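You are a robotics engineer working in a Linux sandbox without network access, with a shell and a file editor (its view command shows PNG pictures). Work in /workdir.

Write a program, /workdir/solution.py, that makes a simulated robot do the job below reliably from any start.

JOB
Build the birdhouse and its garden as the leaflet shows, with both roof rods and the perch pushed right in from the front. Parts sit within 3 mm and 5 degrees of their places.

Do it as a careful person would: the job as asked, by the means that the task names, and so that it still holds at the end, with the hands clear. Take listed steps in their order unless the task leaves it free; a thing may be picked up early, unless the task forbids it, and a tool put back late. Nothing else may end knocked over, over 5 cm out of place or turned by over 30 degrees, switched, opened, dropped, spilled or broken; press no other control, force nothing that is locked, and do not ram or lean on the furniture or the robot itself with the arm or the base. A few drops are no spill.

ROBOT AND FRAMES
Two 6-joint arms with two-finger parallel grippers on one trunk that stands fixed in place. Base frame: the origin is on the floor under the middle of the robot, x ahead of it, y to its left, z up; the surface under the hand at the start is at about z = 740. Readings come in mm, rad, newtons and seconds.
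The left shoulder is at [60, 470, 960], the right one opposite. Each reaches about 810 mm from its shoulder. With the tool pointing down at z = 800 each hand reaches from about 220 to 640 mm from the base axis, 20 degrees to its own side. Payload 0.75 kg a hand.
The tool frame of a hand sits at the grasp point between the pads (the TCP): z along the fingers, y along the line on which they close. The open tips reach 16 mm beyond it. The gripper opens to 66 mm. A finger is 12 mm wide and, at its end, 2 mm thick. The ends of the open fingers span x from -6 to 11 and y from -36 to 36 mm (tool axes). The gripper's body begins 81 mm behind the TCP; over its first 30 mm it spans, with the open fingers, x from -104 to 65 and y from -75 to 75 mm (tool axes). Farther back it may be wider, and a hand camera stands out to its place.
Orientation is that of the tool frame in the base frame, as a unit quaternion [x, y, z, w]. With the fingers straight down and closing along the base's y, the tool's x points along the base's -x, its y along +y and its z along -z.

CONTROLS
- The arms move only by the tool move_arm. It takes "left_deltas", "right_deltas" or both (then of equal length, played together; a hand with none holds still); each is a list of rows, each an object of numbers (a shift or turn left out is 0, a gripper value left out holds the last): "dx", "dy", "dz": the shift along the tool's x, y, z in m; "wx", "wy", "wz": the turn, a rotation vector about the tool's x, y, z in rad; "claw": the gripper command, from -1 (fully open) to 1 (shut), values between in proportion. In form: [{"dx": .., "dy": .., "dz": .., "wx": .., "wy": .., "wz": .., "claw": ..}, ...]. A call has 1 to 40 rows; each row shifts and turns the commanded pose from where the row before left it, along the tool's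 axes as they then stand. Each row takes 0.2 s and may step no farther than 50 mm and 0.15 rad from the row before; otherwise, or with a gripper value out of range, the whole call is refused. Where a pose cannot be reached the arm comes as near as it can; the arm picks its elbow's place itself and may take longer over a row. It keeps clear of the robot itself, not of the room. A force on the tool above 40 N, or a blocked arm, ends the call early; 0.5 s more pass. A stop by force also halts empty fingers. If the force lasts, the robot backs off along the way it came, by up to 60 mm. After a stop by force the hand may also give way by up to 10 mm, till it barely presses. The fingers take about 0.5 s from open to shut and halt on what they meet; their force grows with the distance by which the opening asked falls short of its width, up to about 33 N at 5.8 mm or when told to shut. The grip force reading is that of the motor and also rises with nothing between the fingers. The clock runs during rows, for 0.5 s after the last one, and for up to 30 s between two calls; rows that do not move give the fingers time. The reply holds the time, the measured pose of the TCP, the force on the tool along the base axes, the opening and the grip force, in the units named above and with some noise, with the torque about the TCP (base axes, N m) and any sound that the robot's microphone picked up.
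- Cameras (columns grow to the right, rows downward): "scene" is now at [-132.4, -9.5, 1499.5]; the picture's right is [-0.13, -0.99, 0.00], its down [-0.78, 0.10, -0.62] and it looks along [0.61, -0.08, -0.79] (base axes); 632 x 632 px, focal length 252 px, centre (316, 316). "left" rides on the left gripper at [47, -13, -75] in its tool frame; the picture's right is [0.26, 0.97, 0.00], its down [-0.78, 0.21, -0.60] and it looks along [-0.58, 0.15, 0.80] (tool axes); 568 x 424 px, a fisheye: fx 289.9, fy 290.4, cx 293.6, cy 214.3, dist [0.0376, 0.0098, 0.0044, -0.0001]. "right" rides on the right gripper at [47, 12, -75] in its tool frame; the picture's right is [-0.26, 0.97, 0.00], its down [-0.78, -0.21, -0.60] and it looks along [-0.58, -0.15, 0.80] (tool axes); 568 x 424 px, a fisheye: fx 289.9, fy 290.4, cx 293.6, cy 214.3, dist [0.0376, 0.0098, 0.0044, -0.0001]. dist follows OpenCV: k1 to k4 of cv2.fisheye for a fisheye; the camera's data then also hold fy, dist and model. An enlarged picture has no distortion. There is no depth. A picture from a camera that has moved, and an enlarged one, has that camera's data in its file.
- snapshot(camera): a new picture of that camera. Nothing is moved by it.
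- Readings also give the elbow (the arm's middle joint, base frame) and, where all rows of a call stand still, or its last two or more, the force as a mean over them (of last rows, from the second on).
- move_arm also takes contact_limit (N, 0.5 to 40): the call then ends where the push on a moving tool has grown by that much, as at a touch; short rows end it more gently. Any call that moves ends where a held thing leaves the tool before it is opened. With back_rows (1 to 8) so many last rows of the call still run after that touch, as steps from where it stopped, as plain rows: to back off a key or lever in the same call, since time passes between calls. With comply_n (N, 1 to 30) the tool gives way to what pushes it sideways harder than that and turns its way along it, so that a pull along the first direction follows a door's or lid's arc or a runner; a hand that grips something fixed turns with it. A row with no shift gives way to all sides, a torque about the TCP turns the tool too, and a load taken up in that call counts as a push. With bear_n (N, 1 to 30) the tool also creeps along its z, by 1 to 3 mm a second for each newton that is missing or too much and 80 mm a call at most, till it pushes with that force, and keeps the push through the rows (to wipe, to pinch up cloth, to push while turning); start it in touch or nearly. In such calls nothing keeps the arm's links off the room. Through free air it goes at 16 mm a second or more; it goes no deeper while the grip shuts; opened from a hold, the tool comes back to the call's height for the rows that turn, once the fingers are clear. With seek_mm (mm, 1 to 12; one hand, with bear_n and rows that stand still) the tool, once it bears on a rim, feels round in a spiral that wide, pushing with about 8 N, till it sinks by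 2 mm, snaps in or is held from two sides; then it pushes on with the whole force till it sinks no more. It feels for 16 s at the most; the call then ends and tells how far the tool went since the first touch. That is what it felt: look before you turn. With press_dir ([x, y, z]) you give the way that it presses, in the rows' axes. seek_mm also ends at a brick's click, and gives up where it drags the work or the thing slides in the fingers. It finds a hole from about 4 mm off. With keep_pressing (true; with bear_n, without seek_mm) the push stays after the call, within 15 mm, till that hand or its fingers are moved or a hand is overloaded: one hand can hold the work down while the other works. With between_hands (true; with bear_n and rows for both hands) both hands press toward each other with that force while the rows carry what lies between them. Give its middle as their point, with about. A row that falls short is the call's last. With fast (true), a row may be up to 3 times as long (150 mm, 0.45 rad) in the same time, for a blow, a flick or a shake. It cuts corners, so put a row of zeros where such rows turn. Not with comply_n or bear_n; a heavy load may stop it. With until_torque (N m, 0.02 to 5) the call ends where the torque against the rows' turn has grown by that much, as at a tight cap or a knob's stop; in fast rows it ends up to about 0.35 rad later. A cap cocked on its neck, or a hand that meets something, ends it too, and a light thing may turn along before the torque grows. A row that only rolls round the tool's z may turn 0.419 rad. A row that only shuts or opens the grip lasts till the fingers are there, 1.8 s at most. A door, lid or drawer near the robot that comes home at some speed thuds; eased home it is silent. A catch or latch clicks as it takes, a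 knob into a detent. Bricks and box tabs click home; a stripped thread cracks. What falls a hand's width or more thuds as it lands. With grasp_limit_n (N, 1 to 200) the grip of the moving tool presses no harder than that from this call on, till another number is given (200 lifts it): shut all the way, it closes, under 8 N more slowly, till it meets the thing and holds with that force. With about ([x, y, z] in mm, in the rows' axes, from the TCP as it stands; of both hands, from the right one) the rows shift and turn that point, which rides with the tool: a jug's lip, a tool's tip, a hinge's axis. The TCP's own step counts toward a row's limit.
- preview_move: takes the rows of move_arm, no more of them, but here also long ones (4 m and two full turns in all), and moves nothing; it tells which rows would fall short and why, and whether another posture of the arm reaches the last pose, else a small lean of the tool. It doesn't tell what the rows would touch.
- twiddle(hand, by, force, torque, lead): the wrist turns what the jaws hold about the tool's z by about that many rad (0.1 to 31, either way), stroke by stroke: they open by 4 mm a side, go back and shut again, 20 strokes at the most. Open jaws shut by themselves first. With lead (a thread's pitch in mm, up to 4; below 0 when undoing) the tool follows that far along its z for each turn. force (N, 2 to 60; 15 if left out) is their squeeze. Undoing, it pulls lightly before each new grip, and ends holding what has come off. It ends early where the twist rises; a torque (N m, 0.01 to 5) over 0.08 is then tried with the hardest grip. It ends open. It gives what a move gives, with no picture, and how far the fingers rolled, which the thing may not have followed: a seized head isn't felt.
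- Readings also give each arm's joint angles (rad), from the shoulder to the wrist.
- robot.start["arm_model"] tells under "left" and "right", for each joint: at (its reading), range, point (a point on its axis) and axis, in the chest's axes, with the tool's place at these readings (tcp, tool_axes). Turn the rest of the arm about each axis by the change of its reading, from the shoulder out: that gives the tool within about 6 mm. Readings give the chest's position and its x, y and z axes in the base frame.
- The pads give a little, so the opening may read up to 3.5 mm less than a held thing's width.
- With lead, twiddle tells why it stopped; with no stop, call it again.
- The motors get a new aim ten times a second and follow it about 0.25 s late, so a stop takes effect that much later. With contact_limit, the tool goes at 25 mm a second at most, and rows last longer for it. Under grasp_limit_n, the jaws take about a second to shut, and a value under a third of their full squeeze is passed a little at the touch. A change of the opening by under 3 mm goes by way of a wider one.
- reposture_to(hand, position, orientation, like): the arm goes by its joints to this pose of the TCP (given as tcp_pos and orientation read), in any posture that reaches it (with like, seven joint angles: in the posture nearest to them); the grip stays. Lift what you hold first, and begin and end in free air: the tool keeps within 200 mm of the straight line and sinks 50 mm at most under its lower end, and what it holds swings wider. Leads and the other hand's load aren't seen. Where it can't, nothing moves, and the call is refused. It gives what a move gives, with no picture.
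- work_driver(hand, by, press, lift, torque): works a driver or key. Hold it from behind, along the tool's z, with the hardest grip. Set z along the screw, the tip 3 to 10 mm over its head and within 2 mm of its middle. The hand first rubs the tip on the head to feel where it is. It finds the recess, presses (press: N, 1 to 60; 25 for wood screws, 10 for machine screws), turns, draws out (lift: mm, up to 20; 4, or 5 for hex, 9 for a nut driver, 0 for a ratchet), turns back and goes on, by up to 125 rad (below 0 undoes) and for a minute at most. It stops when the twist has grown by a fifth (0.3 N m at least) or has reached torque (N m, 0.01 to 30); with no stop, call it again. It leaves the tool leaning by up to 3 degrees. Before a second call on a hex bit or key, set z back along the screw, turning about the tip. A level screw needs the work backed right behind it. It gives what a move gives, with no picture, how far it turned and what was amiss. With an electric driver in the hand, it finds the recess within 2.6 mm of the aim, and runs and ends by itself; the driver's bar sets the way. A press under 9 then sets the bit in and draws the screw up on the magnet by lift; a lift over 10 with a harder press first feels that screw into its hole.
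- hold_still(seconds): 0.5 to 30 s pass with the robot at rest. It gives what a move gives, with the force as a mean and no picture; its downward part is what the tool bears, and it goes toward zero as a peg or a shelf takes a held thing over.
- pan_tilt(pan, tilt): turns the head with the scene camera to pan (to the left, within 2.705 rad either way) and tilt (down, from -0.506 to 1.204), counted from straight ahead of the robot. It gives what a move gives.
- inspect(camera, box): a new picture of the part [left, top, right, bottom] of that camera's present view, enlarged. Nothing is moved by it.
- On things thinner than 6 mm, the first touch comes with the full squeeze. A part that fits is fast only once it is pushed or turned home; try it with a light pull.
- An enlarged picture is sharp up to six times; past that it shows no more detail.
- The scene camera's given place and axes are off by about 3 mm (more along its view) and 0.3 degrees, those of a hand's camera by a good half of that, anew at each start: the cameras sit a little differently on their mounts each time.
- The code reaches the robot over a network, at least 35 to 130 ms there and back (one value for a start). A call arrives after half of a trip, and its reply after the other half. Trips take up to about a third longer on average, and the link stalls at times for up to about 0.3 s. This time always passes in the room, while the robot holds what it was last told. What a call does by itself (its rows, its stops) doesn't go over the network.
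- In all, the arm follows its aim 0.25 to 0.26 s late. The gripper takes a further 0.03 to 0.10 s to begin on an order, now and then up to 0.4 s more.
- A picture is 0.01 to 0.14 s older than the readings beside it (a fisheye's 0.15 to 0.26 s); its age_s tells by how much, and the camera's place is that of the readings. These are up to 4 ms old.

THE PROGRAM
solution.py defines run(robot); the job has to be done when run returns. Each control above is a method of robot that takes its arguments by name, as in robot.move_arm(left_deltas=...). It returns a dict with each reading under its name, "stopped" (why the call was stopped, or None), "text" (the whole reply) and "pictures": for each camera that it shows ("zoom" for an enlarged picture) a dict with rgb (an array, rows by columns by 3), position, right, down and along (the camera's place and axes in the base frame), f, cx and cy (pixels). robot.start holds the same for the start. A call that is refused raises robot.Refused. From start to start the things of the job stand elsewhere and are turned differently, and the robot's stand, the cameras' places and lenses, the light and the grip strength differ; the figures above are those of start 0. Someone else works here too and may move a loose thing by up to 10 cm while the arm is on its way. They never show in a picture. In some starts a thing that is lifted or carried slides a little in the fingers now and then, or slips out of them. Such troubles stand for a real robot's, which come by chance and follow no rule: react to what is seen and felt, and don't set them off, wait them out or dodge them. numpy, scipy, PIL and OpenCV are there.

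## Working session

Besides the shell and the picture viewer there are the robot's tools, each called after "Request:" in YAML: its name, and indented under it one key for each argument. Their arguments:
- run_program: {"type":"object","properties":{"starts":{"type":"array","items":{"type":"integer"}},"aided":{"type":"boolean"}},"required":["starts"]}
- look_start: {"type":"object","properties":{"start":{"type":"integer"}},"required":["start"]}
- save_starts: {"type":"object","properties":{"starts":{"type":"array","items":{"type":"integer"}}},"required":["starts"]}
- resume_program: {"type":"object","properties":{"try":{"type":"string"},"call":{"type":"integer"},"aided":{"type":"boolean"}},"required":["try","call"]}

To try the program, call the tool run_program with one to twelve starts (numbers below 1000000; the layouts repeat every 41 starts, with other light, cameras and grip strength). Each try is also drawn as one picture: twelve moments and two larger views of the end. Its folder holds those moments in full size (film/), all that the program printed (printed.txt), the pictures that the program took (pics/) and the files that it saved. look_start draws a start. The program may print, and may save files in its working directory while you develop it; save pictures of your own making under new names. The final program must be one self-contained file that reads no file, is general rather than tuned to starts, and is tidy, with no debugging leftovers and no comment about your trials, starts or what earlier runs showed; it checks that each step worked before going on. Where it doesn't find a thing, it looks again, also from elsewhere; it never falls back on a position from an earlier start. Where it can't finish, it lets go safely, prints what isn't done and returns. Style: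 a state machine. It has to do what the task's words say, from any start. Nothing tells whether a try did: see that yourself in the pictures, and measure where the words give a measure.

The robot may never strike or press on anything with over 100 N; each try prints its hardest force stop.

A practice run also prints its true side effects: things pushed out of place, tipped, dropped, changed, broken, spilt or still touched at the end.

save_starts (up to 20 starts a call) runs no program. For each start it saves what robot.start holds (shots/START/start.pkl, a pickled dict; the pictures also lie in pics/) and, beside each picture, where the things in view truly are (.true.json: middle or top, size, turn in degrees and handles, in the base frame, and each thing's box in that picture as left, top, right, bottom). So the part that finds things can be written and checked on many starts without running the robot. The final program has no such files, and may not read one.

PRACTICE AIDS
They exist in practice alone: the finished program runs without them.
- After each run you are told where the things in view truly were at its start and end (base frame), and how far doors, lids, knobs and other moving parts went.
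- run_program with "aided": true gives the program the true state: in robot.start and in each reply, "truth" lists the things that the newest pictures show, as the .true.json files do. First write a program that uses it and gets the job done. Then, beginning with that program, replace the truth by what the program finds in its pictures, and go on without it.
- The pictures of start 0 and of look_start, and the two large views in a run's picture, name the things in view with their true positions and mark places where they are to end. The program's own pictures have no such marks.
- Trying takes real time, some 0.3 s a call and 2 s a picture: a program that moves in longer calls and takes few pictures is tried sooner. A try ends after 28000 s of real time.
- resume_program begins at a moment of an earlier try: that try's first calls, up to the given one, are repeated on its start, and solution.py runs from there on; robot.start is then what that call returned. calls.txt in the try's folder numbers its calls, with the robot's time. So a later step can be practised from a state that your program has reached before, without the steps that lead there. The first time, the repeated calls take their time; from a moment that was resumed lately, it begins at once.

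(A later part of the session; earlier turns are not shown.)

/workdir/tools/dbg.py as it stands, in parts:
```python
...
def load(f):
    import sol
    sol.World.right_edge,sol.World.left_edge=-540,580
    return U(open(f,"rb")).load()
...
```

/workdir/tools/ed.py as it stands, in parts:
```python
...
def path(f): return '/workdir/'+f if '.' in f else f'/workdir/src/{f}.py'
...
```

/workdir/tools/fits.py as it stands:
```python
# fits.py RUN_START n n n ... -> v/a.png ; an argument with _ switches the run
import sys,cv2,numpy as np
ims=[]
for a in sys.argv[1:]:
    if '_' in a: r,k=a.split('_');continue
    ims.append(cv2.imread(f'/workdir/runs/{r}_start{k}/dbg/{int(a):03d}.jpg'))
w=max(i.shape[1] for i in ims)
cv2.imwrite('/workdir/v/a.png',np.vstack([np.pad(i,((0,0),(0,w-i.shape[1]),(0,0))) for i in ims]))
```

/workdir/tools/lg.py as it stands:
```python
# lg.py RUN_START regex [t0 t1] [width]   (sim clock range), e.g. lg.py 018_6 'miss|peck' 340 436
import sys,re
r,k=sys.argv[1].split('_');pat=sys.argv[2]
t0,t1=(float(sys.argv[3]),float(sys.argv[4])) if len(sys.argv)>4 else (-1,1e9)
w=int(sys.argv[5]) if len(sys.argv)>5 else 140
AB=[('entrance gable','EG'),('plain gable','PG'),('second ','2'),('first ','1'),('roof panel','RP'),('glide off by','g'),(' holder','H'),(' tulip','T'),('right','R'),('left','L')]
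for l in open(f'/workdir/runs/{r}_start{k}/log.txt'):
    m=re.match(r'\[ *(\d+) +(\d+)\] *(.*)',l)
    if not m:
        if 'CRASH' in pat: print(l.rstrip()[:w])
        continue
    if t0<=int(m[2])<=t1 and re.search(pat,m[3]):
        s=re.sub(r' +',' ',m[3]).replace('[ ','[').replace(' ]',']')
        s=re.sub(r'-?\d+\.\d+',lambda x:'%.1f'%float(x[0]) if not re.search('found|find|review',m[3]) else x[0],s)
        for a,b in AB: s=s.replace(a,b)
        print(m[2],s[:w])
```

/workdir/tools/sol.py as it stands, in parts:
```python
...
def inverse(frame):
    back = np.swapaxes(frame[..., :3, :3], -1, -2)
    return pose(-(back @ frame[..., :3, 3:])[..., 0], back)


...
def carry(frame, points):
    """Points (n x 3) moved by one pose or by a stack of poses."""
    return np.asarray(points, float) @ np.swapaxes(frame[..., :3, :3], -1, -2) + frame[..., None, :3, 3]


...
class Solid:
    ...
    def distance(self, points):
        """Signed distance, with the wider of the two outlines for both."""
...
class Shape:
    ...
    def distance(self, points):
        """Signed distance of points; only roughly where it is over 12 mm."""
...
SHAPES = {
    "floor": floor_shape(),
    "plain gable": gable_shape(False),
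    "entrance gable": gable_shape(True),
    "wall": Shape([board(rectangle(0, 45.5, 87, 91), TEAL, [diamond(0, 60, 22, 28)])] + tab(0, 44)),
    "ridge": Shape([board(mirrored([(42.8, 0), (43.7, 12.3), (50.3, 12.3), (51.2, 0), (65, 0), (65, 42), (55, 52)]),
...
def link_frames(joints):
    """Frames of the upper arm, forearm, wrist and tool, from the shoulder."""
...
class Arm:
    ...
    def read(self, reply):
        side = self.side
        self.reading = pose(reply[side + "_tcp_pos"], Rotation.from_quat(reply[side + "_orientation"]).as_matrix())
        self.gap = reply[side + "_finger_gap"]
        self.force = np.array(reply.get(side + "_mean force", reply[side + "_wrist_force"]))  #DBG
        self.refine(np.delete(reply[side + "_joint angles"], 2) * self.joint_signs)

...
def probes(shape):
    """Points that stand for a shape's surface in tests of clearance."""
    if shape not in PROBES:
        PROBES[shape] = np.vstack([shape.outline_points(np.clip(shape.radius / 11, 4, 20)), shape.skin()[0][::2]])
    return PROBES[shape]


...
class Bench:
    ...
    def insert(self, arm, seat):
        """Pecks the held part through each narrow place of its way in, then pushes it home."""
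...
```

View /workdir/v/a.png

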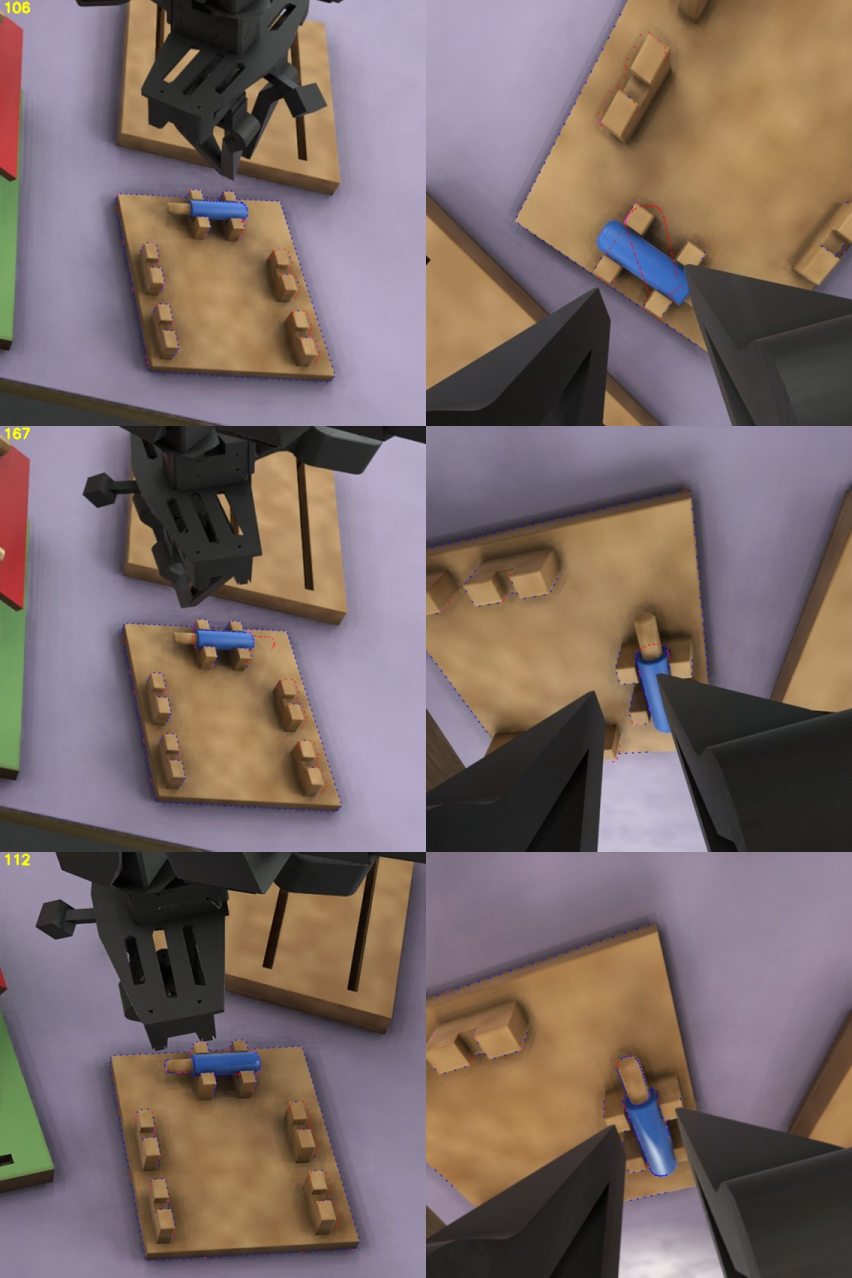

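```bash
cd /workdir && python3 build.py >/dev/null; for r in 026_20 026_24; do python3 tools/lg.py $r 'perch' 0 12 170; done; python3 tools/lg.py 026_24 'perch' 526 526 170; for k in 21 22 23 25 26 27 28 29 30; do echo $k $(python3 tools/lg.py 026_$k 'found perch' 0 12 170) $(grep -A12 "plan perch" runs/026_start$k/log.txt | grep -m1 surprise); done; cat src/d_vision.py | sed -n '150,322p'
```

```text
8 find perch [(248, 0.56, [370.0, -197.0, 757.0], 5), (223, 0.47, [365.0, -195.0, 765.0], 10), (223, 0.47, [366.0, -196.0, 765.0], 8)]
8 fit 14 0.0s perch 42/78% | moved 
8 fit 15 0.0s perch 31/79% | moved perch 1.1mm 2.3d (0.5s)
8 fit 16 0.0s perch 36/78% | moved 
8 fit 17 0.0s perch 41/65% | moved perch 2.7mm 0.4d (0.8s)
8 fit 18 0.0s perch 20/50% | moved perch 1.1mm 0.7d (0.3s)
8 find perch [(254, 0.6, [365.0, -196.0, 764.0], 17), (246, 0.58, [366.0, -197.0, 761.0], 19), (236, 0.64, [374.0, -204.0, 754.0], -36)]
8 fit 19 0.0s perch 42/78% | moved perch 2.6mm 0.8d (0.2s)
8 fit 20 0.0s perch 29/72% | moved perch 1.8mm 6.4d (1.0s)
8 fit 21 0.0s perch 31/78% | moved perch 1.8mm 1.9d (0.6s)
8 fit 22 0.0s perch 38/68% | moved perch 1.6mm 4.1d (0.8s)
8 fit 23 0.0s perch 24/85% | moved perch 2.4mm 2.1d (0.5s)
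8 fit 24 0.0s perch 41/80% | moved perch 6.8mm 6.5d (1.1s)
8 fit 25 0.0s perch 41/61% | moved perch 5.0mm 1.4d (0.4s)
8 fit 26 0.0s perch 47/53% | moved perch 3.4mm 6.8d (1.0s)
8 fit 27 0.0s perch 37/70% | moved perch 3.6mm 3.6d (0.8s)
8 fit 28 0.0s perch 39/70% | moved perch 7.9mm 12.2d (1.9s)
8 fit 29 0.0s perch 32/65% | moved perch 9.5mm 3.1d (0.8s)
8 fit 30 0.0s perch 37/46% | moved perch 1.8mm 3.3d (0.6s)
8 fit 31 0.0s perch 32/61% | moved perch 1.1mm 1.1d (0.3s)
8 found perch [367.98 -210.29 764.2] -21.14 0.76
10 find perch [(241, 0.52, [368.0, -133.0, 762.0], 10), (229, 0.47, [371.0, -133.0, 762.0], 6), (214, 0.45, [367.0, -130.0, 765.0], 9)]
10 fit 14 0.0s perch 26/75% | moved 
10 fit 15 0.0s perch 25/74% | moved perch 2.1mm 3.4d (0.7s)
10 fit 16 0.0s perch 24/54% | moved 
10 fit 17 0.0s perch 29/50% | moved 
10 find perch [(253, 0.62, [373.0, -135.0, 756.0], 11), (243, 0.55, [367.0, -134.0, 766.0], 17), (241, 0.56, [372.0, -135.0, 756.0], 5)]
10 fit 18 0.0s perch 26/75% | moved perch 3.1mm 2.5d (0.4s)
10 fit 19 0.0s perch 37/91% | moved perch 5.1mm 8.6d (1.3s)
10 fit 20 0.0s perch 40/85% | moved perch 1.3mm 9.6d (1.4s)
10 fit 21 0.0s perch 38/87% | moved perch 5.2mm 4.9d (0.9s)
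10 fit 22 0.0s perch 39/78% | moved perch 1.4mm 5.3d (0.8s)
10 fit 23 0.0s perch 35/81% | moved perch 2.1mm 1.8d (0.5s)
10 fit 24 0.0s perch 35/87% | moved perch 2.5mm 2.2d (0.7s)
10 fit 25 0.0s perch 24/100% | moved perch 5.1mm 1.2d (0.5s)
10 fit 26 0.0s perch 50/64% | moved perch 6.1mm 5.7d (0.9s)
10 fit 27 0.0s perch 54/53% | moved perch 4.6mm 5.0d (0.8s)
10 fit 28 0.0s perch 52/63% | moved perch 6.9mm 2.6d (0.6s)
10 fit 29 0.0s perch 52/51% | moved perch 2.2mm 5.2d (0.8s)
10 fit 30 0.0s perch 6/100% | moved 
10 found perch [373.9 -147.76 759.09] -75.02 0.89
526 SETBACK dislodge no hand can bring the perch to its place 
526 find perch [(260, 0.58, [372.0, -134.0, 757.0], 10), (230, 0.47, [367.0, -132.0, 765.0], 8), (211, 0.43, [373.0, -173.0, 765.0], -174)]
526 fit 107 0.0s perch 29/83% | moved 
526 fit 108 0.0s perch 24/91% | moved perch 2.1mm 3.0d (0.7s)
526 fit 109 0.0s perch 28/79% | moved perch 1.5mm 2.0d (0.4s)
526 fit 110 0.0s perch 26/47% | moved perch 1.5mm 1.7d (0.5s)
526 fit 111 0.0s perch 24/49% | moved perch 1.1mm 0.1d (0.3s)
526 found perch [374.63 -146.28 758.02] 7.35 0.81
526 plan perch -> perch R cost 4.7 pad [0. 9. 4.] z [0.0 -0.3 -1.0] xz -0.3 flip 1
21 10 found perch [545.08 -167.29 765.27] -94.47 0.85 [1161 619] surprise [ 0.09 -1.41 -0.58]
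22 8 found perch [427.53 -125.87 758.84] -2.65 0.78
23 8 found perch [410.64 -256.61 745.7] 175.81 0.85 [1076 584] surprise [-0.24 0.5 0.81]
25 9 found perch [421.31 -136.5 748.17] 45.61 0.89 [1409 666] surprise [-0.61 0.31 1.34]
26 6 found perch [430.96 -327.65 764.8] 7.99 0.82 [1257 667] surprise [ 1.57 0.02 -1.2 ]
27 9 found perch [412.59 -239.76 764.03] 0.08 0.76 [1482 742] surprise [ 1.52 0.23 -0.03]
28 8 found perch [380.02 -292.76 765.27] 2.92 0.85 [1237 678] surprise [ 1.76 1.63 -0.48]
29 6 found perch [462.64 -280.85 745.67] -28.29 0.76 [1168 648] surprise [-1.43 -1.04 0.08]
30 8 found perch [434.87 -164.12 749.54] 179.57 0.70 [1023 514] surprise [ 7.24 -0.5 -9.57]
        return sign[self.owners, None] * np.c_[push, np.cross(self.points, push)] @ step

    def candidates(self, reach, most=5):
        """Offsets and merits of the likeliest edges in the picture across each point."""
        if not len(reach):
            return np.zeros((0, most)), np.zeros((0, most))
        view, limit = self.view, int(reach.max()) + 3
        offsets = np.arange(-limit, limit + 1)
        line = self.pixels[:, None] + self.normals[:, None] * offsets[:, None]
        aside = (self.normals[:, ::-1] * (1, -1))[:, None]
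        before, on, after = view.colours(line - aside), view.colours(line), view.colours(line + aside)
        mean = (before + on + after) / 3
        rise = norm(mean[:, 2:] - mean[:, :-2])
        low, top, high = rise[:, :-2], rise[:, 1:-1], rise[:, 2:]
        row, column = np.nonzero((top > low) & (top >= high) & (top > 4) & (np.abs(offsets[2:-2]) <= reach[:, None]))
        low, top, high = low[row, column], top[row, column], high[row, column]
        offset = offsets[column + 2] + (low - high) / (low - 2 * top + high) / 2
        contrast = (top / (mean[row, column + 2].mean(1) + 50)) ** 2
        askew = norm(after[row, column + 2] - before[row, column + 2]) / top
        merit = contrast / (contrast + 0.006) * np.exp(-(askew / 0.5) ** 2)
        for side, sign in enumerate((-1, 1)):
            spot = self.pixels[row] + self.normals[row] * (offset + 2.4 * sign)[:, None]
            own, other = self.paints[row, side], self.paints[row, 1 - side]
            unlike = (1 - view.likeness(spot, other)) * np.where(own == NOTHING, 1, 0.35)
            merit *= 0.15 + 0.85 * np.maximum(view.likeness(spot, own), unlike)
        merits, places = np.zeros((2, len(reach), len(offsets)))
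        merits[row, column], places[row, column] = merit, offset
        best = np.argsort(-merits, 1)[:, :most]
        return np.take_along_axis(places, best, 1), np.take_along_axis(merits, best, 1)


RANDOM = np.random.default_rng(0)
POINT_WEIGHT, CLUTTER = 0.15, 0.06


def climb(slopes, places, merits, widths, states):
    """Robust least squares from several states at once, for each set of tolerances in turn."""
    for width in widths:
        gaps = places - (states @ slopes.T)[..., None]
        pull = merits * np.exp(-0.5 * (gaps / width[:, None]) ** 2)
        support = pull.sum(2)
        scores = POINT_WEIGHT * np.log1p(support / CLUTTER).sum(1) - (states ** 2).sum(1) / 2
        scale = POINT_WEIGHT / (support + CLUTTER) / width ** 2
        information = (slopes.T * (scale * support)[:, None]) @ slopes + np.eye(slopes.shape[1])
        force = (scale * (pull * gaps).sum(2)) @ slopes - states
        states = states + np.linalg.solve(information, force[..., None])[..., 0]
    best = np.argmax(scores)
    return states[best], information[best], support[best]


def fit(world, views, things, doubts):
    """Moves the bodies in `doubts`, each within its covariance, till the things' edges match the views.

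    The bodies are settled in the order given. Each gets its new covariance; each thing gets the
    number of its edge points that should show (seen) and the share of them that do (match).
    """
    note("fit", world, views, things, doubts)  #DBG
    roots = {body: root_of(covariance * np.outer(body.freedom, body.freedom)) for body, covariance in doubts.items()}
    origins = {body: body.local for body in doubts}
    ends = np.cumsum([root.shape[1] for root in roots.values()])
    blocks = [slice(end - root.shape[1], end) for end, root in zip(ends, roots.values())]
    state, spread = np.zeros(ends[-1]), np.eye(ends[-1])
    for attempt in range(5):
        edges = [Edges(world, view, things) for view in views]
        slopes = [np.hstack([edge.slopes(body, things) @ root for body, root in roots.items()]) for edge in edges]
        places, merits = (np.vstack(column) for column in zip(*[
            edge.candidates(np.minimum(3 * norm(slope @ spread) + 7, 70)) for edge, slope in zip(edges, slopes)]))
        slopes, tolerance = np.vstack(slopes), np.concatenate([edge.tolerance for edge in edges])
        places += (slopes @ state)[:, None]
        before = state.copy()
        for block in [block for block in blocks if attempt == 0 and slopes[:, block].any()]:
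            own, later = norm(slopes[:, block]), norm(slopes[:, block.stop:])
            states = np.tile(state[:block.stop], (14 if own.max(initial=0) > 2.5 else 1, 1))
            states[1:, block] = RANDOM.normal(size=states[1:, block].shape)
            widths = [np.sqrt(tolerance ** 2 + later ** 2 + (share * own) ** 2) for share in 0.7 ** np.arange(1, 12)]
            state[:block.stop] = climb(slopes[:, :block.stop], places, merits, widths, states)[0]
        widths = [tolerance * factor for factor in (3, 2.3, 1.7, 1.3, 1, 1, 1)]
        state, information, support = climb(slopes, places, merits, widths, state[None])
        spread = np.linalg.cholesky(np.linalg.inv(information))
        for (body, root), block in zip(roots.items(), blocks):
            body.local = origins[body] @ nudge(root @ state[block])
            body.covariance = root @ spread[block] @ (root @ spread[block]).T
        if np.abs(slopes @ (state - before) / tolerance).max(initial=0) < 3:
            break
    owners = np.concatenate([edge.owners for edge in edges])
    worth = np.concatenate([np.where(edge.paints[:, 0] == edge.paints[:, 1], 0.3, 1) for edge in edges])
    for index, thing in enumerate(things):
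        own = owners == index
        thing.seen = worth[own].sum()
        thing.match = (worth * np.minimum(support / 0.3, 1))[own].sum() / max(thing.seen, 1)
    note("fitted", world, views, things, doubts, edges, support, state, blocks)  #DBG


class Search:
    """Scores poses of a body by the colours that one view shows where the things' surfaces would lie."""

    CELL = 3

    def __init__(self, world, view, body, things):
        self.world, self.view, self.body, self.things = world, view, body, things
        self.eye = view.camera.pose[:3, 3]
        self.cells = np.stack(np.meshgrid(*[np.arange(0, n + self.CELL, self.CELL) for n in view.size]), -1)
        depth, paint = world.cast(self.eye, view.rays(self.cells.reshape(-1, 2)), things)
        self.depth, self.paint = depth.reshape(self.cells.shape[:2]), paint.reshape(self.cells.shape[:2])
        self.explained = np.full(self.depth.shape, 0.4)
        for paint in np.unique(self.paint):
            area = ndimage.binary_dilation(self.paint == paint)
            likeness = 0.8 if paint in (PRINT, NOTHING) else view.likeness(self.cells, paint)
            self.explained = np.maximum(self.explained, area * likeness)

    def surface(self, count):
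        """So many points of the things' surfaces, as in Shape.skin, in the body's frame."""
        found = []
        for thing in self.things:
            frame = inverse(self.body.pose) @ thing.pose
            points, normals, paints, areas = thing.shape.skin()
            found.append((carry(frame, points), normals @ frame[:3, :3].T, paints, areas))
        columns = [np.concatenate(column) for column in zip(*found)]
        keep = RANDOM.permutation(len(columns[0]))[:count]
        return [column[keep] for column in columns]

    def scores(self, poses, surface):
        """For each pose the matching area that it adds to the picture, and the area that it shows."""
        view = self.view
        points, normals, paints, areas = surface
        frames = inverse(view.camera.pose) @ poses
        local = carry(frames, points)
        pixels, distance = view.pixels(local), norm(local)
        column, row = np.moveaxis(np.rint(np.clip(pixels, 0, view.size - 1) / self.CELL).astype(int), -1, 0)
        facing = np.maximum(-(normals @ np.swapaxes(frames[:, :3, :3], 1, 2) * local).sum(2), 0) / distance
        shown = areas * facing * view.inside(pixels) * (distance < self.depth[row, column] + 8) * (local[..., 2] > 20)
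        return (shown * (view.likeness(pixels, paints) - self.explained[row, column])).sum(1), shown.sum(1)

    def unhidden(self, frame, surface):
        """The part of the surface that the things do not hide from each other at this pose."""
        self.body.put(frame)
        way = carry(self.body.pose, surface[0]) - self.eye
        others = [body for body in self.world.known() + self.world.links if body not in self.things]
        keep = self.world.cast(self.eye, unit(way), others)[0] > norm(way) - 3
        return [column[keep] for column in surface]

    def best(self, poses, covariance, leads=4):
        """Improves the best of the poses by random steps; gives them with their scores, best first."""
        surface, root = self.surface(400), root_of(covariance)
        batches = np.array_split(poses, len(poses) // 500 + 1)
        scores = np.concatenate([self.scores(batch, surface)[0] for batch in batches])
        surface, results = self.surface(1500), []
        for _ in range(leads):
            frame = poses[np.argmax(scores)]
            steps = step_of(inverse(frame) @ poses)
            scores[(norm(steps[:, :3]) < 25) & (norm(steps[:, 3:]) < 0.5)] = -np.inf
            for share in 0.72 ** np.arange(8):
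                steps = np.vstack([np.zeros(6), RANDOM.normal(size=(70, root.shape[1])) @ root.T * share])
                trials = about(place_of(frame, self.body.shape.middle), nudge(steps)) @ frame
                gains, shown = self.scores(trials, self.unhidden(frame, surface))
                frame = trials[np.argmax(gains)]
            results.append((gains.max(), gains.max() / (0.6 * shown[np.argmax(gains)] + 1), frame))
        return sorted(results, key=lambda result: -result[0])

    def guesses(self, stances, count=2500):
        """Poses, turned at random from the stances, that put a painted point on a pixel of its colour."""
        points, _, paints, _ = self.surface(1500)
        bright = [paint for paint in np.unique(paints) if paint not in (BURNT, OAK, LEAF)] or [OAK]
        near = (self.paint != NOTHING).ravel()
        found = []
        for paint in bright:
            gain = np.maximum(self.view.likeness(self.cells, paint) - self.explained, 0).ravel() ** 3 * near + 1e-9
            number = count // len(bright)
            rays = self.view.rays(self.cells.reshape(-1, 2)[RANDOM.choice(len(gain), number, p=gain / gain.sum())])
            poses = turn(Z, RANDOM.uniform(-np.pi, np.pi, number)) @ RANDOM.choice(stances, number)
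            marks = carry(poses, RANDOM.choice(points[paints == paint], number)[:, None])[:, 0]
            found.append(pose(self.eye + rays * ((marks[:, 2] - self.eye[2]) / rays[:, 2])[:, None] - marks) @ poses)
        return np.concatenate(found)
```

```bash
cd /workdir && P='plan|surpr|gripp|SETB|found|site|dragged|DONE|review|JOGG|REPOS|route'; echo 25; python3 tools/lg.py 026_25 "$P" 440 600 230 | head -22; echo 27; python3 tools/lg.py 026_27 "$P" 595 700 130 | head -24; echo 29;  python3 tools/lg.py 026_29 "$P" 810 900 130 | head -24; python3 tools/lg.py 026_29 "found yel" 0 810
```

```text
25
444 gripped 2rod 12.5
528 SETBACK place the 2rod does not go in 
566 DONE R rod
566 plan 1rod -> L rod R cost 1.0 pad [1. -10. 3.] z [-0.2 0.5 -0.8] xz -0.5 flip 1
575 surprise [-0.3 1.1 -0.6]
583 gripped 1rod 12.7
27
611 SETBACK place the 2rod is not seen where it should be 
618 SETBACK withdraw the 2rod is not seen where it should be 
625 SETBACK withdraw the 2rod is not seen where it should be 
632 SETBACK withdraw the 2rod is not seen where it should be 
640 SETBACK withdraw the 2rod is not seen where it should be 
647 SETBACK withdraw the 2rod is not seen where it should be 
647 review doubts floor 86.00 0.02 0.07
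647 review doubts floor 213.00 0.02 0.79
647 found floor [508.52 -77.01 749.] 66.13 0.53
666 review doubts floor 124.00 0.26 2.59
666 review doubts floor 852.20 0.63 4.71
666 found floor [452.35 -46.43 749.] -115.87 0.86
666 found 2rod [384.22 -40.29 763.42] -16.45 0.94
666 plan 2rod -> L rod R cost 2.2 pad [-0. -10. 3.] z [0.2 0.7 -0.7] xz 0.7 flip 1
678 surprise [-0.4 -0.3 -0.3]
685 gripped 2rod 12.7
689 route short by 0.0 [15. 15.]
29
813 DONE R fence
813 site [391.0 -24.1] -91.6 score 0.0 now [0.] [3.]
813 SETBACK dislodge no hand can bring the yellowT to its place 
813 found yellowT [633.58 -29.99 767.77] 75.08 0.81
813 site [391.0 -24.1] -91.6 score 0.3 now [0.3] [2.8]
813 SETBACK dislodge no hand can bring the yellowT to its place 
813 found yellowT [632.8 -30.46 768.31] 170.00 0.78
813 site [391.0 -24.1] -91.6 score 0.0 now [0.] [2.9]
813 SETBACK dislodge no hand can bring the yellowT to its place 
813 found yellowT [633.6 -30.01 768.] -103.55 0.82
813 site [391.0 -24.1] -91.6 score 0.0 now [0.] [2.5]
813 plan yellowT -> yellowT R cost 6.5 pad [0. -0. 37.] z [0.5 0.5 -0.7] xz 0.7 flip 1
840 surprise [0.7 0.1 -1.2]
849 gripped yellowT 20.5
875 DONE yellowT
6 found yellowT [634.23 -29.76 767.37] -10.44 0.87
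```

```bash
cd /workdir && python3 tools/lg.py 026_27 'STATE|miss|peck|SAYS|^g|site|dragged|plan|fit' 570 648 150 | awk '!/fit/ || ++n%3==1' | head -50; python3 tools/lg.py 026_27 'dragged|found floor' 0 570 | tail -2
```

```text
574 fit 90 0.1s 2rod 120/89% rod rest 247/88% | moved R hand 1.7mm 0.3d (1.7s), 2rod 1.1mm 0.1d (1.0s)
576 g [-0.9 -0.9 -1.2] [-1.1 -1. -1.5] 22.6
578 g [1.5 1.0 0.6] [3.7 0.2 -2.2] 22.6
579 g [-0.7 -0.6 -0.4] [2.5 0.4 -3.5] 22.6
580 gripped 2rod 12.8
582 g [0.4 0.2 -0.3] [4.4 0.9 -3.3] 12.8
584 g [0.1 -0.9 -0.0] [-1.2 -0.5 -1.6] 12.8
584 STATE bring call 411
592 STATE place call 412
592 fit 93 0.8s 2rod 106/74% floor 409/91% PG 70/79% EG 240/90% 2wall 44/96% ridge 109/82% 1RP 164/91% 2RP 184/94% 1rod 84/78% | moved 
592 miss L rod [147.6 3.3 0.5] [2.4 -147.6 5.0 -0.5 0.2 -0.1] pad [1.4 -9.9 1.5]
596 g [-1.8 2.3 -0.8] [0.6 6.8 -0.9] 12.8
598 g [-1.2 0.3 -0.1] [0.3 3.9 -1.1] 12.8
598 fit 96 0.7s 2rod 109/70% floor 372/87% PG 77/83% EG 252/88% 2wall 52/95% ridge 109/83% 1RP 208/87% 2RP 193/92% 1rod 105/84% | moved 
598 miss L rod [116.9 0.5 0.2] [-0.5 -116.9 -0.1 0.2 0.1 -0.0] pad [1.4 -9.9 1.5]
602 g [-3.3 2. 0.6] [0.5 11.4 -0.6] 12.8
602 peck 113 1 [109.5 2.4 0.3]
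602 fit 99 0.9s 2rod 104/65% floor 361/86% PG 81/88% EG 236/83% 2wall 48/86% ridge 120/74% 1RP 261/82% 2RP 187/86% 1rod 96/84% | moved floor 1.9mm 0.1d (0
602 miss L rod [110.4 1.7 0.2] [-1.4 -110.4 1.0 0.1 0.2 -0.2] pad [1.2 -9.5 1.3]
608 g [-12.8 5.7 -0.9] [-3. -2.1 -2.5] 12.8
610 g [-10.8 5.2 -0.7] [-3.7 1.3 -1.] 12.8
611 g [-5.9 3.3 0.7] [-2.7 4.5 -1.2] 12.9
611 fit 102 1.8s 2rod 100/78% floor 90/17% PG 79/33% EG 419/3% 2wall 71/1% 1wall 21/0% ridge 217/2% 1RP 222/13% 2RP 60/11% 1rod 15/31% | moved floor 25.3m
611 STATE recover call 430
611 STATE withdraw call 430
618 g [10.4 -4.7 1.8] [-1.5 0.5 -0.5] 12.9
618 fit 105 1.6s 2rod 127/75% floor 111/3% PG 106/50% EG 329/4% 2wall 77/2% ridge 207/8% 1RP 290/8% 2RP 99/9% 1rod 22/21% | moved floor 15.0mm 6.9d (1.5s)
618 STATE recover call 434
618 STATE withdraw call 434
625 g [11.2 -4.8 1.6] [-0.2 -1.8 -2.6] 12.9
625 fit 108 1.7s 2rod 96/76% floor 97/9% PG 82/22% EG 353/3% 2wall 43/7% 1wall 5/0% ridge 178/7% 1RP 295/9% 2RP 69/7% 1rod 28/5% | moved floor 16.6mm 8.1d
625 STATE recover call 438
625 STATE withdraw call 438
632 g [13.6 -5.6 3.3] [0.8 1.4 0.5] 12.9
632 fit 111 1.7s 2rod 103/74% floor 82/8% PG 92/29% EG 364/4% 2wall 51/4% 1wall 4/0% ridge 208/5% 1RP 307/11% 2RP 70/6% 1rod 15/6% | moved floor 22.8mm 8.
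632 STATE recover call 442
632 STATE withdraw call 442
640 g [14.2 -6.1 3.6] [1.5 3. -0.1] 12.5
640 fit 114 1.7s 2rod 144/68% floor 131/2% PG 70/62% EG 304/5% 2wall 101/27% ridge 220/11% 1RP 271/10% 2RP 84/3% 1rod 62/3% | moved floor 6.5mm 2.0d (0.5s
640 STATE recover call 446
640 STATE withdraw call 446
647 g [13.9 -5.6 3.0] [1.3 4.3 -0.6] 12.5
647 fit 117 1.8s 2rod 93/69% floor 107/1% PG 65/1% EG 362/6% 2wall 75/4% ridge 179/18% 1RP 281/23% 2RP 52/6% 1rod 40/14% | moved floor 7.6mm 7.2d (1.2s), 
647 STATE recover call 450
647 STATE withdraw call 450
647 fit 120 0.4s PG 2/48% EG 27/2% ridge 62/3% 1RP 88/4% 2RP 91/2% 1rod 15/19% | moved floor 7.4mm 1.3d (1.4s)
647 STATE put_down call 455
104 dragged [448.9 -61.0] -99.3 off [1.0 1.6 0. 0. 0. -2.3]
109 dragged [392.1 -41.9] -98.4 off [1.6 4.9 0. 0. 0. -1.4]
```

```bash
cd /workdir && python3 tools/fits.py 026_27 99 100 115 && python3 - <<'E'
import cv2
im=cv2.imread('/workdir/v/a.png');cv2.imwrite('/workdir/v/a.png',cv2.resize(im,None,fx=0.7,fy=0.7,interpolation=cv2.INTER_AREA))
E
```

```text
(no output)
```

View /workdir/v/a.png

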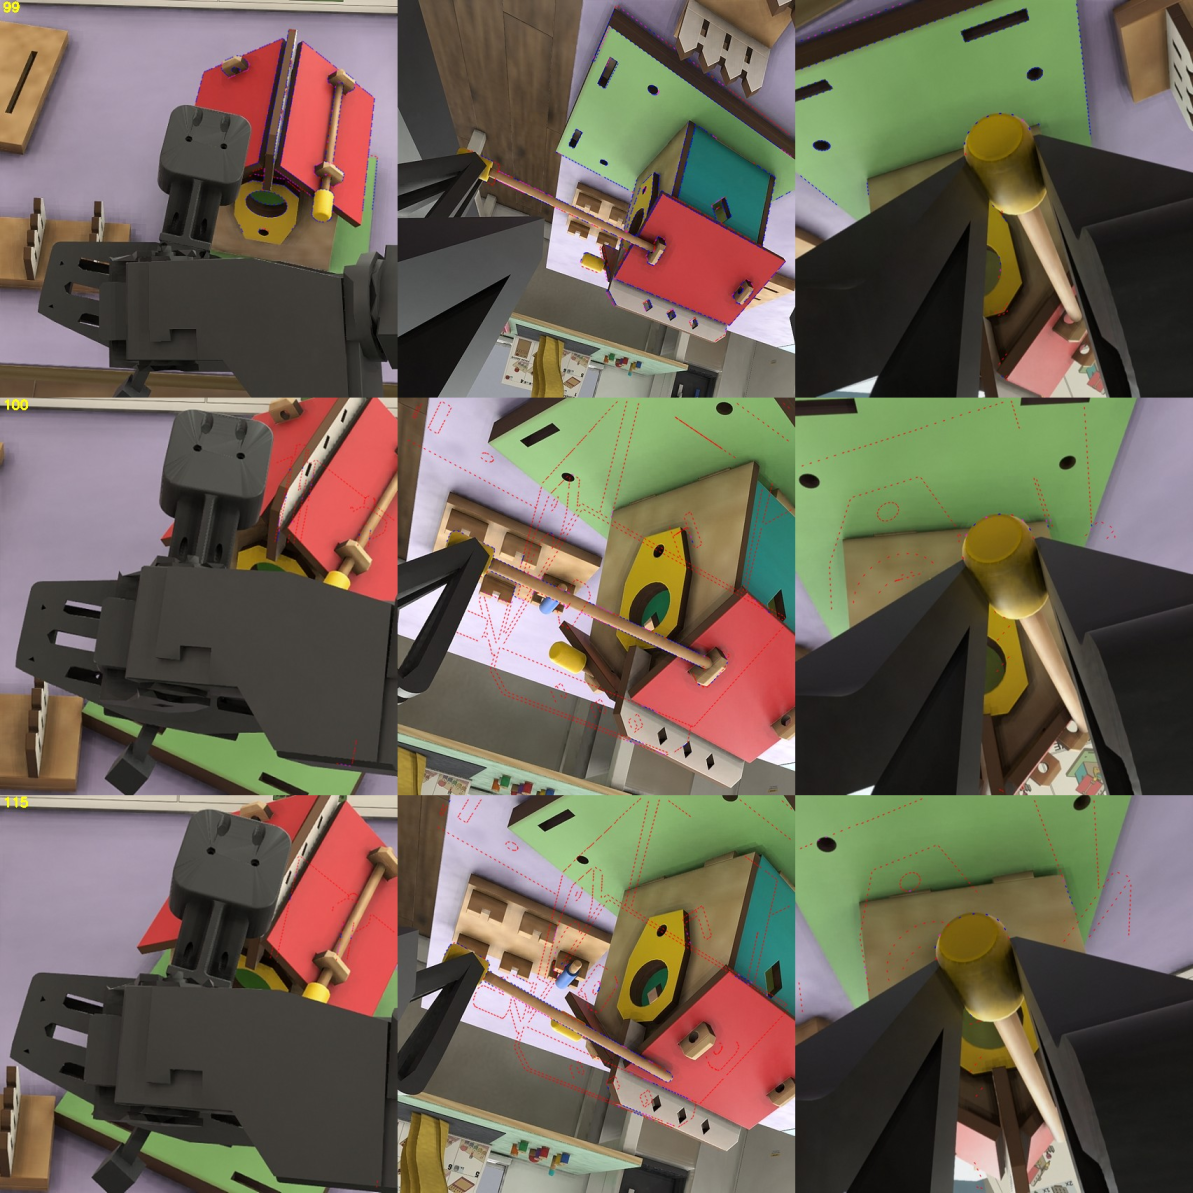

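```bash
cd /workdir && cat > tools/rods.py <<'E'
import glob,re,sys
what=sys.argv[2] if len(sys.argv)>2 else 'rod'
for f in sorted(glob.glob('runs/%s_start*/log.txt'%sys.argv[1])):
    L=open(f).read().split('\n');st=None;out=[];g=None;name=''
    for l in L:
        m=re.search(r'STATE (\w+)',l)
        if m:
            if st=='place' and out: print(f.split('/')[1].replace('start',''),name[0],' '.join(out))
            st=m[1];out=[];g=None
        m=re.search(r'peck (\S+) ',l)
        if m: g=m[1]
        m=re.search(r'miss ((?:\w+ )?%s) \[(.*?)\]'%what,l)
        if m and st=='place' and g:
            name=m[1];v=[float(x) for x in m[2].split()];out.append('%s%.0f(%.1f)'%('*' if g=='None' else '',v[0],v[1]));g=None
E
python3 tools/rods.py '02[46]' | cut -c1-150
```

```text
024_82 r 106(0.7) 12(0.2) *-1(0.3)
024_82 l 106(0.4) 18(1.5) 7(0.2) *1(0.6) *-1(1.0)
024_84 r 108(1.3) 12(1.2) *-1(1.6)
024_84 l 109(0.8) 12(0.7) *-1(0.3)
024_85 r 107(0.3) 12(0.5) *-1(0.6)
024_85 l 107(0.5) 13(0.2) *-1(0.4)
024_86 r 105(0.5) 15(1.5) *-1(0.5)
024_86 l 107(0.3) 13(0.6) *-1(0.6)
024_87 r 109(0.9) 16(0.9) *-1(0.2)
024_87 l 106(0.3) 13(0.2) *1(1.7) *-1(1.8)
024_89 r 106(0.2) 13(0.2) *-1(0.2)
024_89 l 106(0.1) 13(0.3) *-1(1.1)
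024_92 r 106(0.3) 18(2.2) 18(2.0) 18(2.2) 13(1.5) *-0(0.3)
024_92 l 106(0.9) 12(0.3) *-0(0.7)
024_93 r 106(0.2) 17(1.2) *-0(0.4)
024_93 l 109(0.8) 16(0.7) *-1(0.2)
024_95 l 109(0.8) 13(0.7) *-1(0.6)
024_95 r 108(0.8) 11(0.6) *-1(0.4)
024_97 r 106(0.4) 12(0.7) *-1(0.2)
024_97 l 107(0.1) 12(0.8) *-1(0.5)
024_98 l 105(0.5) 12(0.5) *-1(0.7)
024_98 r 106(0.6) 12(0.5) *-1(0.1)
024_99 r 106(0.8) 13(0.5) *-1(0.1)
024_99 l 109(2.0) 12(0.1) *-0(0.8)
026_20 r 109(1.5) 15(0.7) *-1(0.7)
026_20 l 107(0.8) 16(1.1) *-1(0.7)
026_21 r 107(0.9) 12(0.4) *-1(0.8)
026_21 l 107(0.9) 13(0.6) *-1(0.5)
026_21 r *-1(0.7)
026_23 r 107(0.5) 12(0.8) *-1(0.4)
026_23 l 107(0.2) 12(0.3) *-1(0.3)
026_24 r 106(0.7) 13(0.3) *-0(0.4)
026_24 l 110(1.0) 12(0.5) *-0(0.6)
026_25 r 106(0.4) 101(0.6) 101(0.6) 101(0.6) 100(0.6) 100(0.5) 100(0.5) 100(0.4) 100(0.4) 100(0.4)
026_25 r 106(0.7) 16(0.4) *-1(0.8)
026_25 l 108(1.2) 16(1.7) *-1(0.8)
026_26 r 106(0.5) 13(0.5) *0(0.7)
026_26 l 109(0.9) 12(0.4) *-1(0.7)
026_27 r 109(1.4) 15(0.7) *1(0.1) *-1(0.9)
026_27 l 110(1.7)
026_27 l 107(0.6) 12(0.2) *-0(0.2)
026_28 r 107(0.3) 16(0.9) *1(0.8) *-1(0.8)
026_28 l 105(0.1) 12(0.4) *-1(0.6)
026_29 r 106(0.4) 12(0.8) *-1(0.6)
026_29 l 109(1.6) 13(0.9) *-1(0.7)
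026_30 l 106(0.4) 12(0.2) *-1(0.9)
026_30 r 107(0.3) 12(0.2) *-1(0.4)
```

```bash
cd /workdir && python3 tools/lg.py 026_25 'STATE|miss|peck|SAYS|^g|plan' 425 487 260 | tail -22;  python3 tools/lg.py 026_25 'STATE|miss|peck|SAYS|^g|plan' 526 560 200 | head -20; python3 tools/lg.py 026_25 'dragged|site' 0 500 | tail -3; grep -l "would meet" runs/0[12]*/log.txt
```

```text
477 g [-77.3 -16.7 -0.1] [-1.9 -7. 2.1] 12.6
478 SAYS R hand out of reach, approached as far as the arm can: row 1 (row 1: the arm would meet the robot's body; short by 32.0 mm and 0.0 rad)
478 g [-77.2 -16.6 0.0] [-1. -6.1 2.7] 12.6
479 SAYS R hand out of reach, approached as far as the arm can: row 1 (row 1: the arm would meet the robot's body; short by 32.0 mm and 0.0 rad)
479 g [-77.3 -16.5 0.1] [-0.2 -5. 2.6] 12.6
480 SAYS R hand out of reach, approached as far as the arm can: row 1 (row 1: the arm would meet the robot's body; short by 32.0 mm and 0.0 rad)
480 g [-77.3 -16.4 0.2] [-0.8 -5.5 2.8] 12.6
480 SAYS R hand out of reach, approached as far as the arm can: row 1 (row 1: the arm would meet the robot's body; short by 36.0 mm and 0.0 rad)
480 g [-87.0 -18.1 0.3] [-0.8 -6.2 2.] 12.6
480 peck 19 1 [100.9 1.1 0.2]
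480 miss R rod [101.1 0.6 0.1] [-0.4 -101.1 -0.0 0.1 0.3 0.1] pad [0.5 -10.8 2.1]
482 SAYS R hand out of reach, approached as far as the arm can: row 1 (row 1: the arm would meet the robot's body; short by 44.0 mm and 0.0 rad)
483 SAYS R hand out of reach, approached as far as the arm can: row 1 (row 1: the arm would meet the robot's body; short by 6.0 mm and 0.0 rad)
483 g [-90.1 -19.0 0.3] [-0.8 -4.2 3.1] 12.6
483 peck 19 2 [101.1 0.5 0.1]
483 miss R rod [101.0 0.6 0.1] [-0.6 -101.0 -0.2 0.1 0.4 -0.0] pad [0.5 -10.8 2.1]
485 SAYS R hand out of reach, approached as far as the arm can: row 1 (row 1: the arm would meet the robot's body; short by 44.0 mm and 0.0 rad)
485 g [-72.2 -15.4 0.1] [-0.8 -3.7 2.8] 12.6
486 SAYS R hand out of reach, approached as far as the arm can: row 1 (row 1: the arm would meet the robot's body; short by 34.0 mm and 0.0 rad)
486 g [-77.3 -15.8 0.0] [-0.5 -4.8 2.9] 12.6
487 SAYS R hand out of reach, approached as far as the arm can: row 1 (row 1: the arm would meet the robot's body; short by 32.0 mm and 0.0 rad)
487 g [-77.2 -15.8 0.0] [-1. -4.6 2.6] 12.6
526 SAYS R hand out of reach, approached as far as the arm can: row 1 (row 1: the arm would meet the robot's body; short by 32.0 mm and 0.0 rad)
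526 g [-76.6 -15.3 -0.5] [1. -0.7 1.5] 12.6
526 SAYS R hand out of reach, approached as far as the arm can: row 1 (row 1: the arm would meet the robot's body; short by 32.0 mm and 0.0 rad)
526 g [-76.6 -15.3 -0.5] [0. -0.7 0.9] 12.6
527 SAYS R hand out of reach, approached as far as the arm can: row 1 (row 1: the arm would meet the robot's body; short by 32.0 mm and 0.0 rad)
527 g [-76.6 -15.3 -0.5] [-0.7 -1.7 1.5] 12.6
528 SAYS R hand out of reach, approached as far as the arm can: row 1 (row 1: the arm would meet the robot's body; short by 36.0 mm and 0.0 rad)
528 g [-86.4 -17.4 -0.5] [0.2 -0.1 1.4] 12.6
528 peck 19 9 [100.1 0.4 0.4]
528 miss R rod [100.0 0.4 0.5] [-0.6 -100.0 -1.1 0.3 0.4 -0.3] pad [0.5 -10.8 2.2]
528 STATE recover call 429
528 STATE withdraw call 429
531 SAYS R hand out of reach, approached as far as the arm can: row 7 (row 7: the arm would meet the robot's body; short by 2.0 mm and 0.0 rad)
531 g [-87.0 -15.9 -1.6] [-1.6 4.3 -1.9] 12.5
531 miss R rod [202.6 7.4 1.0] [-1.5 -202.6 -3.5 0.9 0.3 -0.4] pad [0.4 -10.7 2.1]
531 STATE bring call 434
534 STATE place call 435
534 miss R rod [235.3 3.5 0.9] [0.9 -235.2 3.2 0.3 -0.2 -0.8] pad [0.7 -11.0 2.5]
538 g [-16.6 -8.1 -1.6] [-0.4 -3.5 -3.7] 12.5
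540 g [-8.3 -4.0 -0.8] [0.4 -0.2 -1.6] 12.5
74 site [356.9 49.6] -78.9 score 10.1 now [34.2] [0.1 0. 0. 1. 0.7 1.2 0.8 1. 0.4 4. 2.5 1.3 0.1 0.1]
105 dragged [418.3 49.0] -77.8 off [0.9 1.3 0. 0. 0. 1.1]
108 dragged [361.4 51.9] -77.5 off [-1.3 4.8 0. 0. 0. 1.4]
runs/019_start0/log.txt
runs/019_start1/log.txt
runs/026_start25/log.txt
```

```bash
cd /workdir && python3 tools/lg.py 026_25 'STATE|miss|peck|SAYS|^g|plan' 425 476 420 | tail -16; grep -m2 "would meet" runs/019_start[01]/log.txt | cut -c1-300; python3 - <<'E'
import sys;sys.path.insert(0,'tools')
import sol,dbg,numpy as np,glob
R=dbg.rows('runs/026_start25/dbg/moves.rows')
job=dbg.load(sorted(glob.glob('runs/026_start25/dbg/job_429_rec*'))[0]);arm=job.arms[1];W=job.world
n=0
for i,(side,started,rows,leads,end,gain,force,opt) in enumerate(R):
    if side=='right' and np.abs(end-rows[-1]).max()>0.1:
        n+=1
        if n==1:
            for r in R[i-3:i+1]:
                q=r[4];fr=[arm.shoulder@f for f in sol.link_frames(q)]
                print(q,'tool',fr[3][:3,3],'z',fr[3][:3,2],'x',fr[3][:3,0],'wrist',fr[2][:3,3],'elbow',fr[1][:3,3])
                for nm,f in zip(('upper arm','forearm','wrist','palm'),fr):
                    P=sol.carry(f,sol.probes(sol.SHAPES[nm]))
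                    print('   ',nm,[(b.name,round(float(b.shape.distance(sol.carry(sol.inverse(b.pose),P)).min()))) for b in W.trunk+job.arms[0].limbs])
E
```

```text
448 STATE bring call 326
461 STATE place call 328
461 miss R rod [145. 7.8 4.5] [1.7 -144.6 7.8 -4.2 0.2 1.8] pad [0.5 -10.8 2.1]
464 g [-0.2 -0.1 -0.6] [0.7 0.4 -0.3] 12.6
466 g [-0.8 0.0 -0.8] [-0.4 -1. -3.6] 12.6
466 miss R rod [116.9 1.0 0.3] [0.1 -116.9 -0.7 0.0 -0.5 0.3] pad [0.5 -10.8 2.1]
469 g [-0.5 1.6 1.2] [0.9 1.4 -0.7] 12.6
470 g [-0.4 0.3 0.9] [0.2 0.5 0.9] 12.6
472 g [-0.2 -0.1 -0.5] [-0.4 0.1 -1.9] 12.6
474 g [-0.4 0.1 -0.2] [-1.1 -1. -2.5] 12.6
474 peck 113 1 [106.4 0.5 0.2]
474 miss R rod [106.2 0.4 0.1] [-0.1 -106.2 -0.5 0.1 0.1 0.1] pad [0.6 -10.8 2.1]
475 SAYS R hand out of reach, approached as far as the arm can: row 1 (row 1: the arm would meet the robot's body; short by 2.0 mm and 0.0 rad)
475 g [-77.4 -17.3 -0.0] [-1.5 -6.8 3.2] 12.6
476 SAYS R hand out of reach, approached as far as the arm can: row 1 (row 1: the arm would meet the robot's body; short by 32.0 mm and 0.0 rad)
476 g [-77.4 -17.1 -0.2] [-1.9 -7.6 2.7] 12.6
runs/019_start0/log.txt:[ 971  499]   SAYS right hand out of reach, approached as far as the arm can: row 2 (row 2: the arm would meet the robot's body; short by 1.0 mm and 0.0 rad)
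runs/019_start0/log.txt:[ 973  500]   SAYS right hand out of reach, approached as far as the arm can: row 1 (row 1: the arm would meet the robot's body; short by 4.0 mm and 0.0 rad)
runs/019_start1/log.txt:[1380  714]   SAYS left hand out of reach, approached as far as the arm can: row 1 (row 1: the arm would meet the robot's body; short by 2.0 mm and 0.0 rad)
runs/019_start1/log.txt:[1381  714]   SAYS left hand out of reach, approached as far as the arm can: row 1 (row 1: the arm would meet the robot's body; short by 4.0 mm and 0.017 rad)
[ 1.52  0.38  2.28 -2.15  0.83  0.64] tool [206.78 -36.65 871.63] z [ 0.65  0.64 -0.4 ] x [ 0.75 -0.5   0.43] wrist [  76.34 -164.64  952.16] elbow [  68.84 -304.84 1217.28]
    upper arm [('deck', 133), ('mast', 311), ('shoulder', 731), ('shoulder', 51), ('upper arm', 688), ('forearm', 685), ('wrist', 703), ('left hand', 576)]
    forearm [('deck', 198), ('mast', 267), ('shoulder', 583), ('shoulder', 196), ('upper arm', 597), ('forearm', 609), ('wrist', 631), ('left hand', 488)]
    wrist [('deck', 101), ('mast', 244), ('shoulder', 512), ('shoulder', 180), ('upper arm', 539), ('forearm', 577), ('wrist', 603), ('left hand', 463)]
    palm [('deck', 12), ('mast', 203), ('shoulder', 409), ('shoulder', 181), ('upper arm', 441), ('forearm', 482), ('wrist', 508), ('left hand', 366)]
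[ 1.52  0.38  2.28 -2.15  0.83  0.63] tool [206.9  -37.07 870.23] z [ 0.65  0.64 -0.41] x [ 0.76 -0.49  0.44] wrist [  76.95 -164.65  952.17] elbow [  69.17 -304.86 1217.27]
    upper arm [('deck', 133), ('mast', 311), ('shoulder', 731), ('shoulder', 51), ('upper arm', 688), ('forearm', 685), ('wrist', 703), ('left hand', 576)]
    forearm [('deck', 198), ('mast', 267), ('shoulder', 583), ('shoulder', 196), ('upper arm', 597), ('forearm', 609), ('wrist', 631), ('left hand', 488)]
    wrist [('deck', 102), ('mast', 245), ('shoulder', 512), ('shoulder', 180), ('upper arm', 539), ('forearm', 577), ('wrist', 603), ('left hand', 462)]
    palm [('deck', 12), ('mast', 203), ('shoulder', 410), ('shoulder', 181), ('upper arm', 441), ('forearm', 482), ('wrist', 508), ('left hand', 366)]
[ 1.48  0.38  2.27 -2.19  0.82  0.65] tool [216.57 -34.86 870.56] z [ 0.65  0.64 -0.4 ] x [ 0.76 -0.49  0.43] wrist [  86.62 -163.14  951.4 ] elbow [  74.43 -303.59 1216.21]
    upper arm [('deck', 133), ('mast', 313), ('shoulder', 728), ('shoulder', 51), ('upper arm', 685), ('forearm', 685), ('wrist', 702), ('left hand', 575)]
    forearm [('deck', 197), ('mast', 273), ('shoulder', 581), ('shoulder', 195), ('upper arm', 595), ('forearm', 607), ('wrist', 629), ('left hand', 485)]
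    wrist [('deck', 101), ('mast', 253), ('shoulder', 510), ('shoulder', 181), ('upper arm', 537), ('forearm', 574), ('wrist', 600), ('left hand', 458)]
    palm [('deck', 11), ('mast', 212), ('shoulder', 408), ('shoulder', 183), ('upper arm', 439), ('forearm', 479), ('wrist', 504), ('left hand', 362)]
[ 1.47  0.38  2.27 -2.21  0.81  0.66] tool [221.61 -34.8  870.88] z [ 0.65  0.64 -0.4 ] x [ 0.75 -0.49  0.43] wrist [  91.61 -163.32  951.26] elbow [  77.15 -303.6  1216.05]
    upper arm [('deck', 133), ('mast', 315), ('shoulder', 727), ('shoulder', 51), ('upper arm', 685), ('forearm', 684), ('wrist', 702), ('left hand', 575)]
    forearm [('deck', 197), ('mast', 277), ('shoulder', 581), ('shoulder', 195), ('upper arm', 594), ('forearm', 607), ('wrist', 629), ('left hand', 484)]
    wrist [('deck', 101), ('mast', 258), ('shoulder', 511), ('shoulder', 181), ('upper arm', 537), ('forearm', 573), ('wrist', 599), ('left hand', 456)]
    palm [('deck', 11), ('mast', 217), ('shoulder', 408), ('shoulder', 182), ('upper arm', 440), ('forearm', 479), ('wrist', 503), ('left hand', 360)]
```

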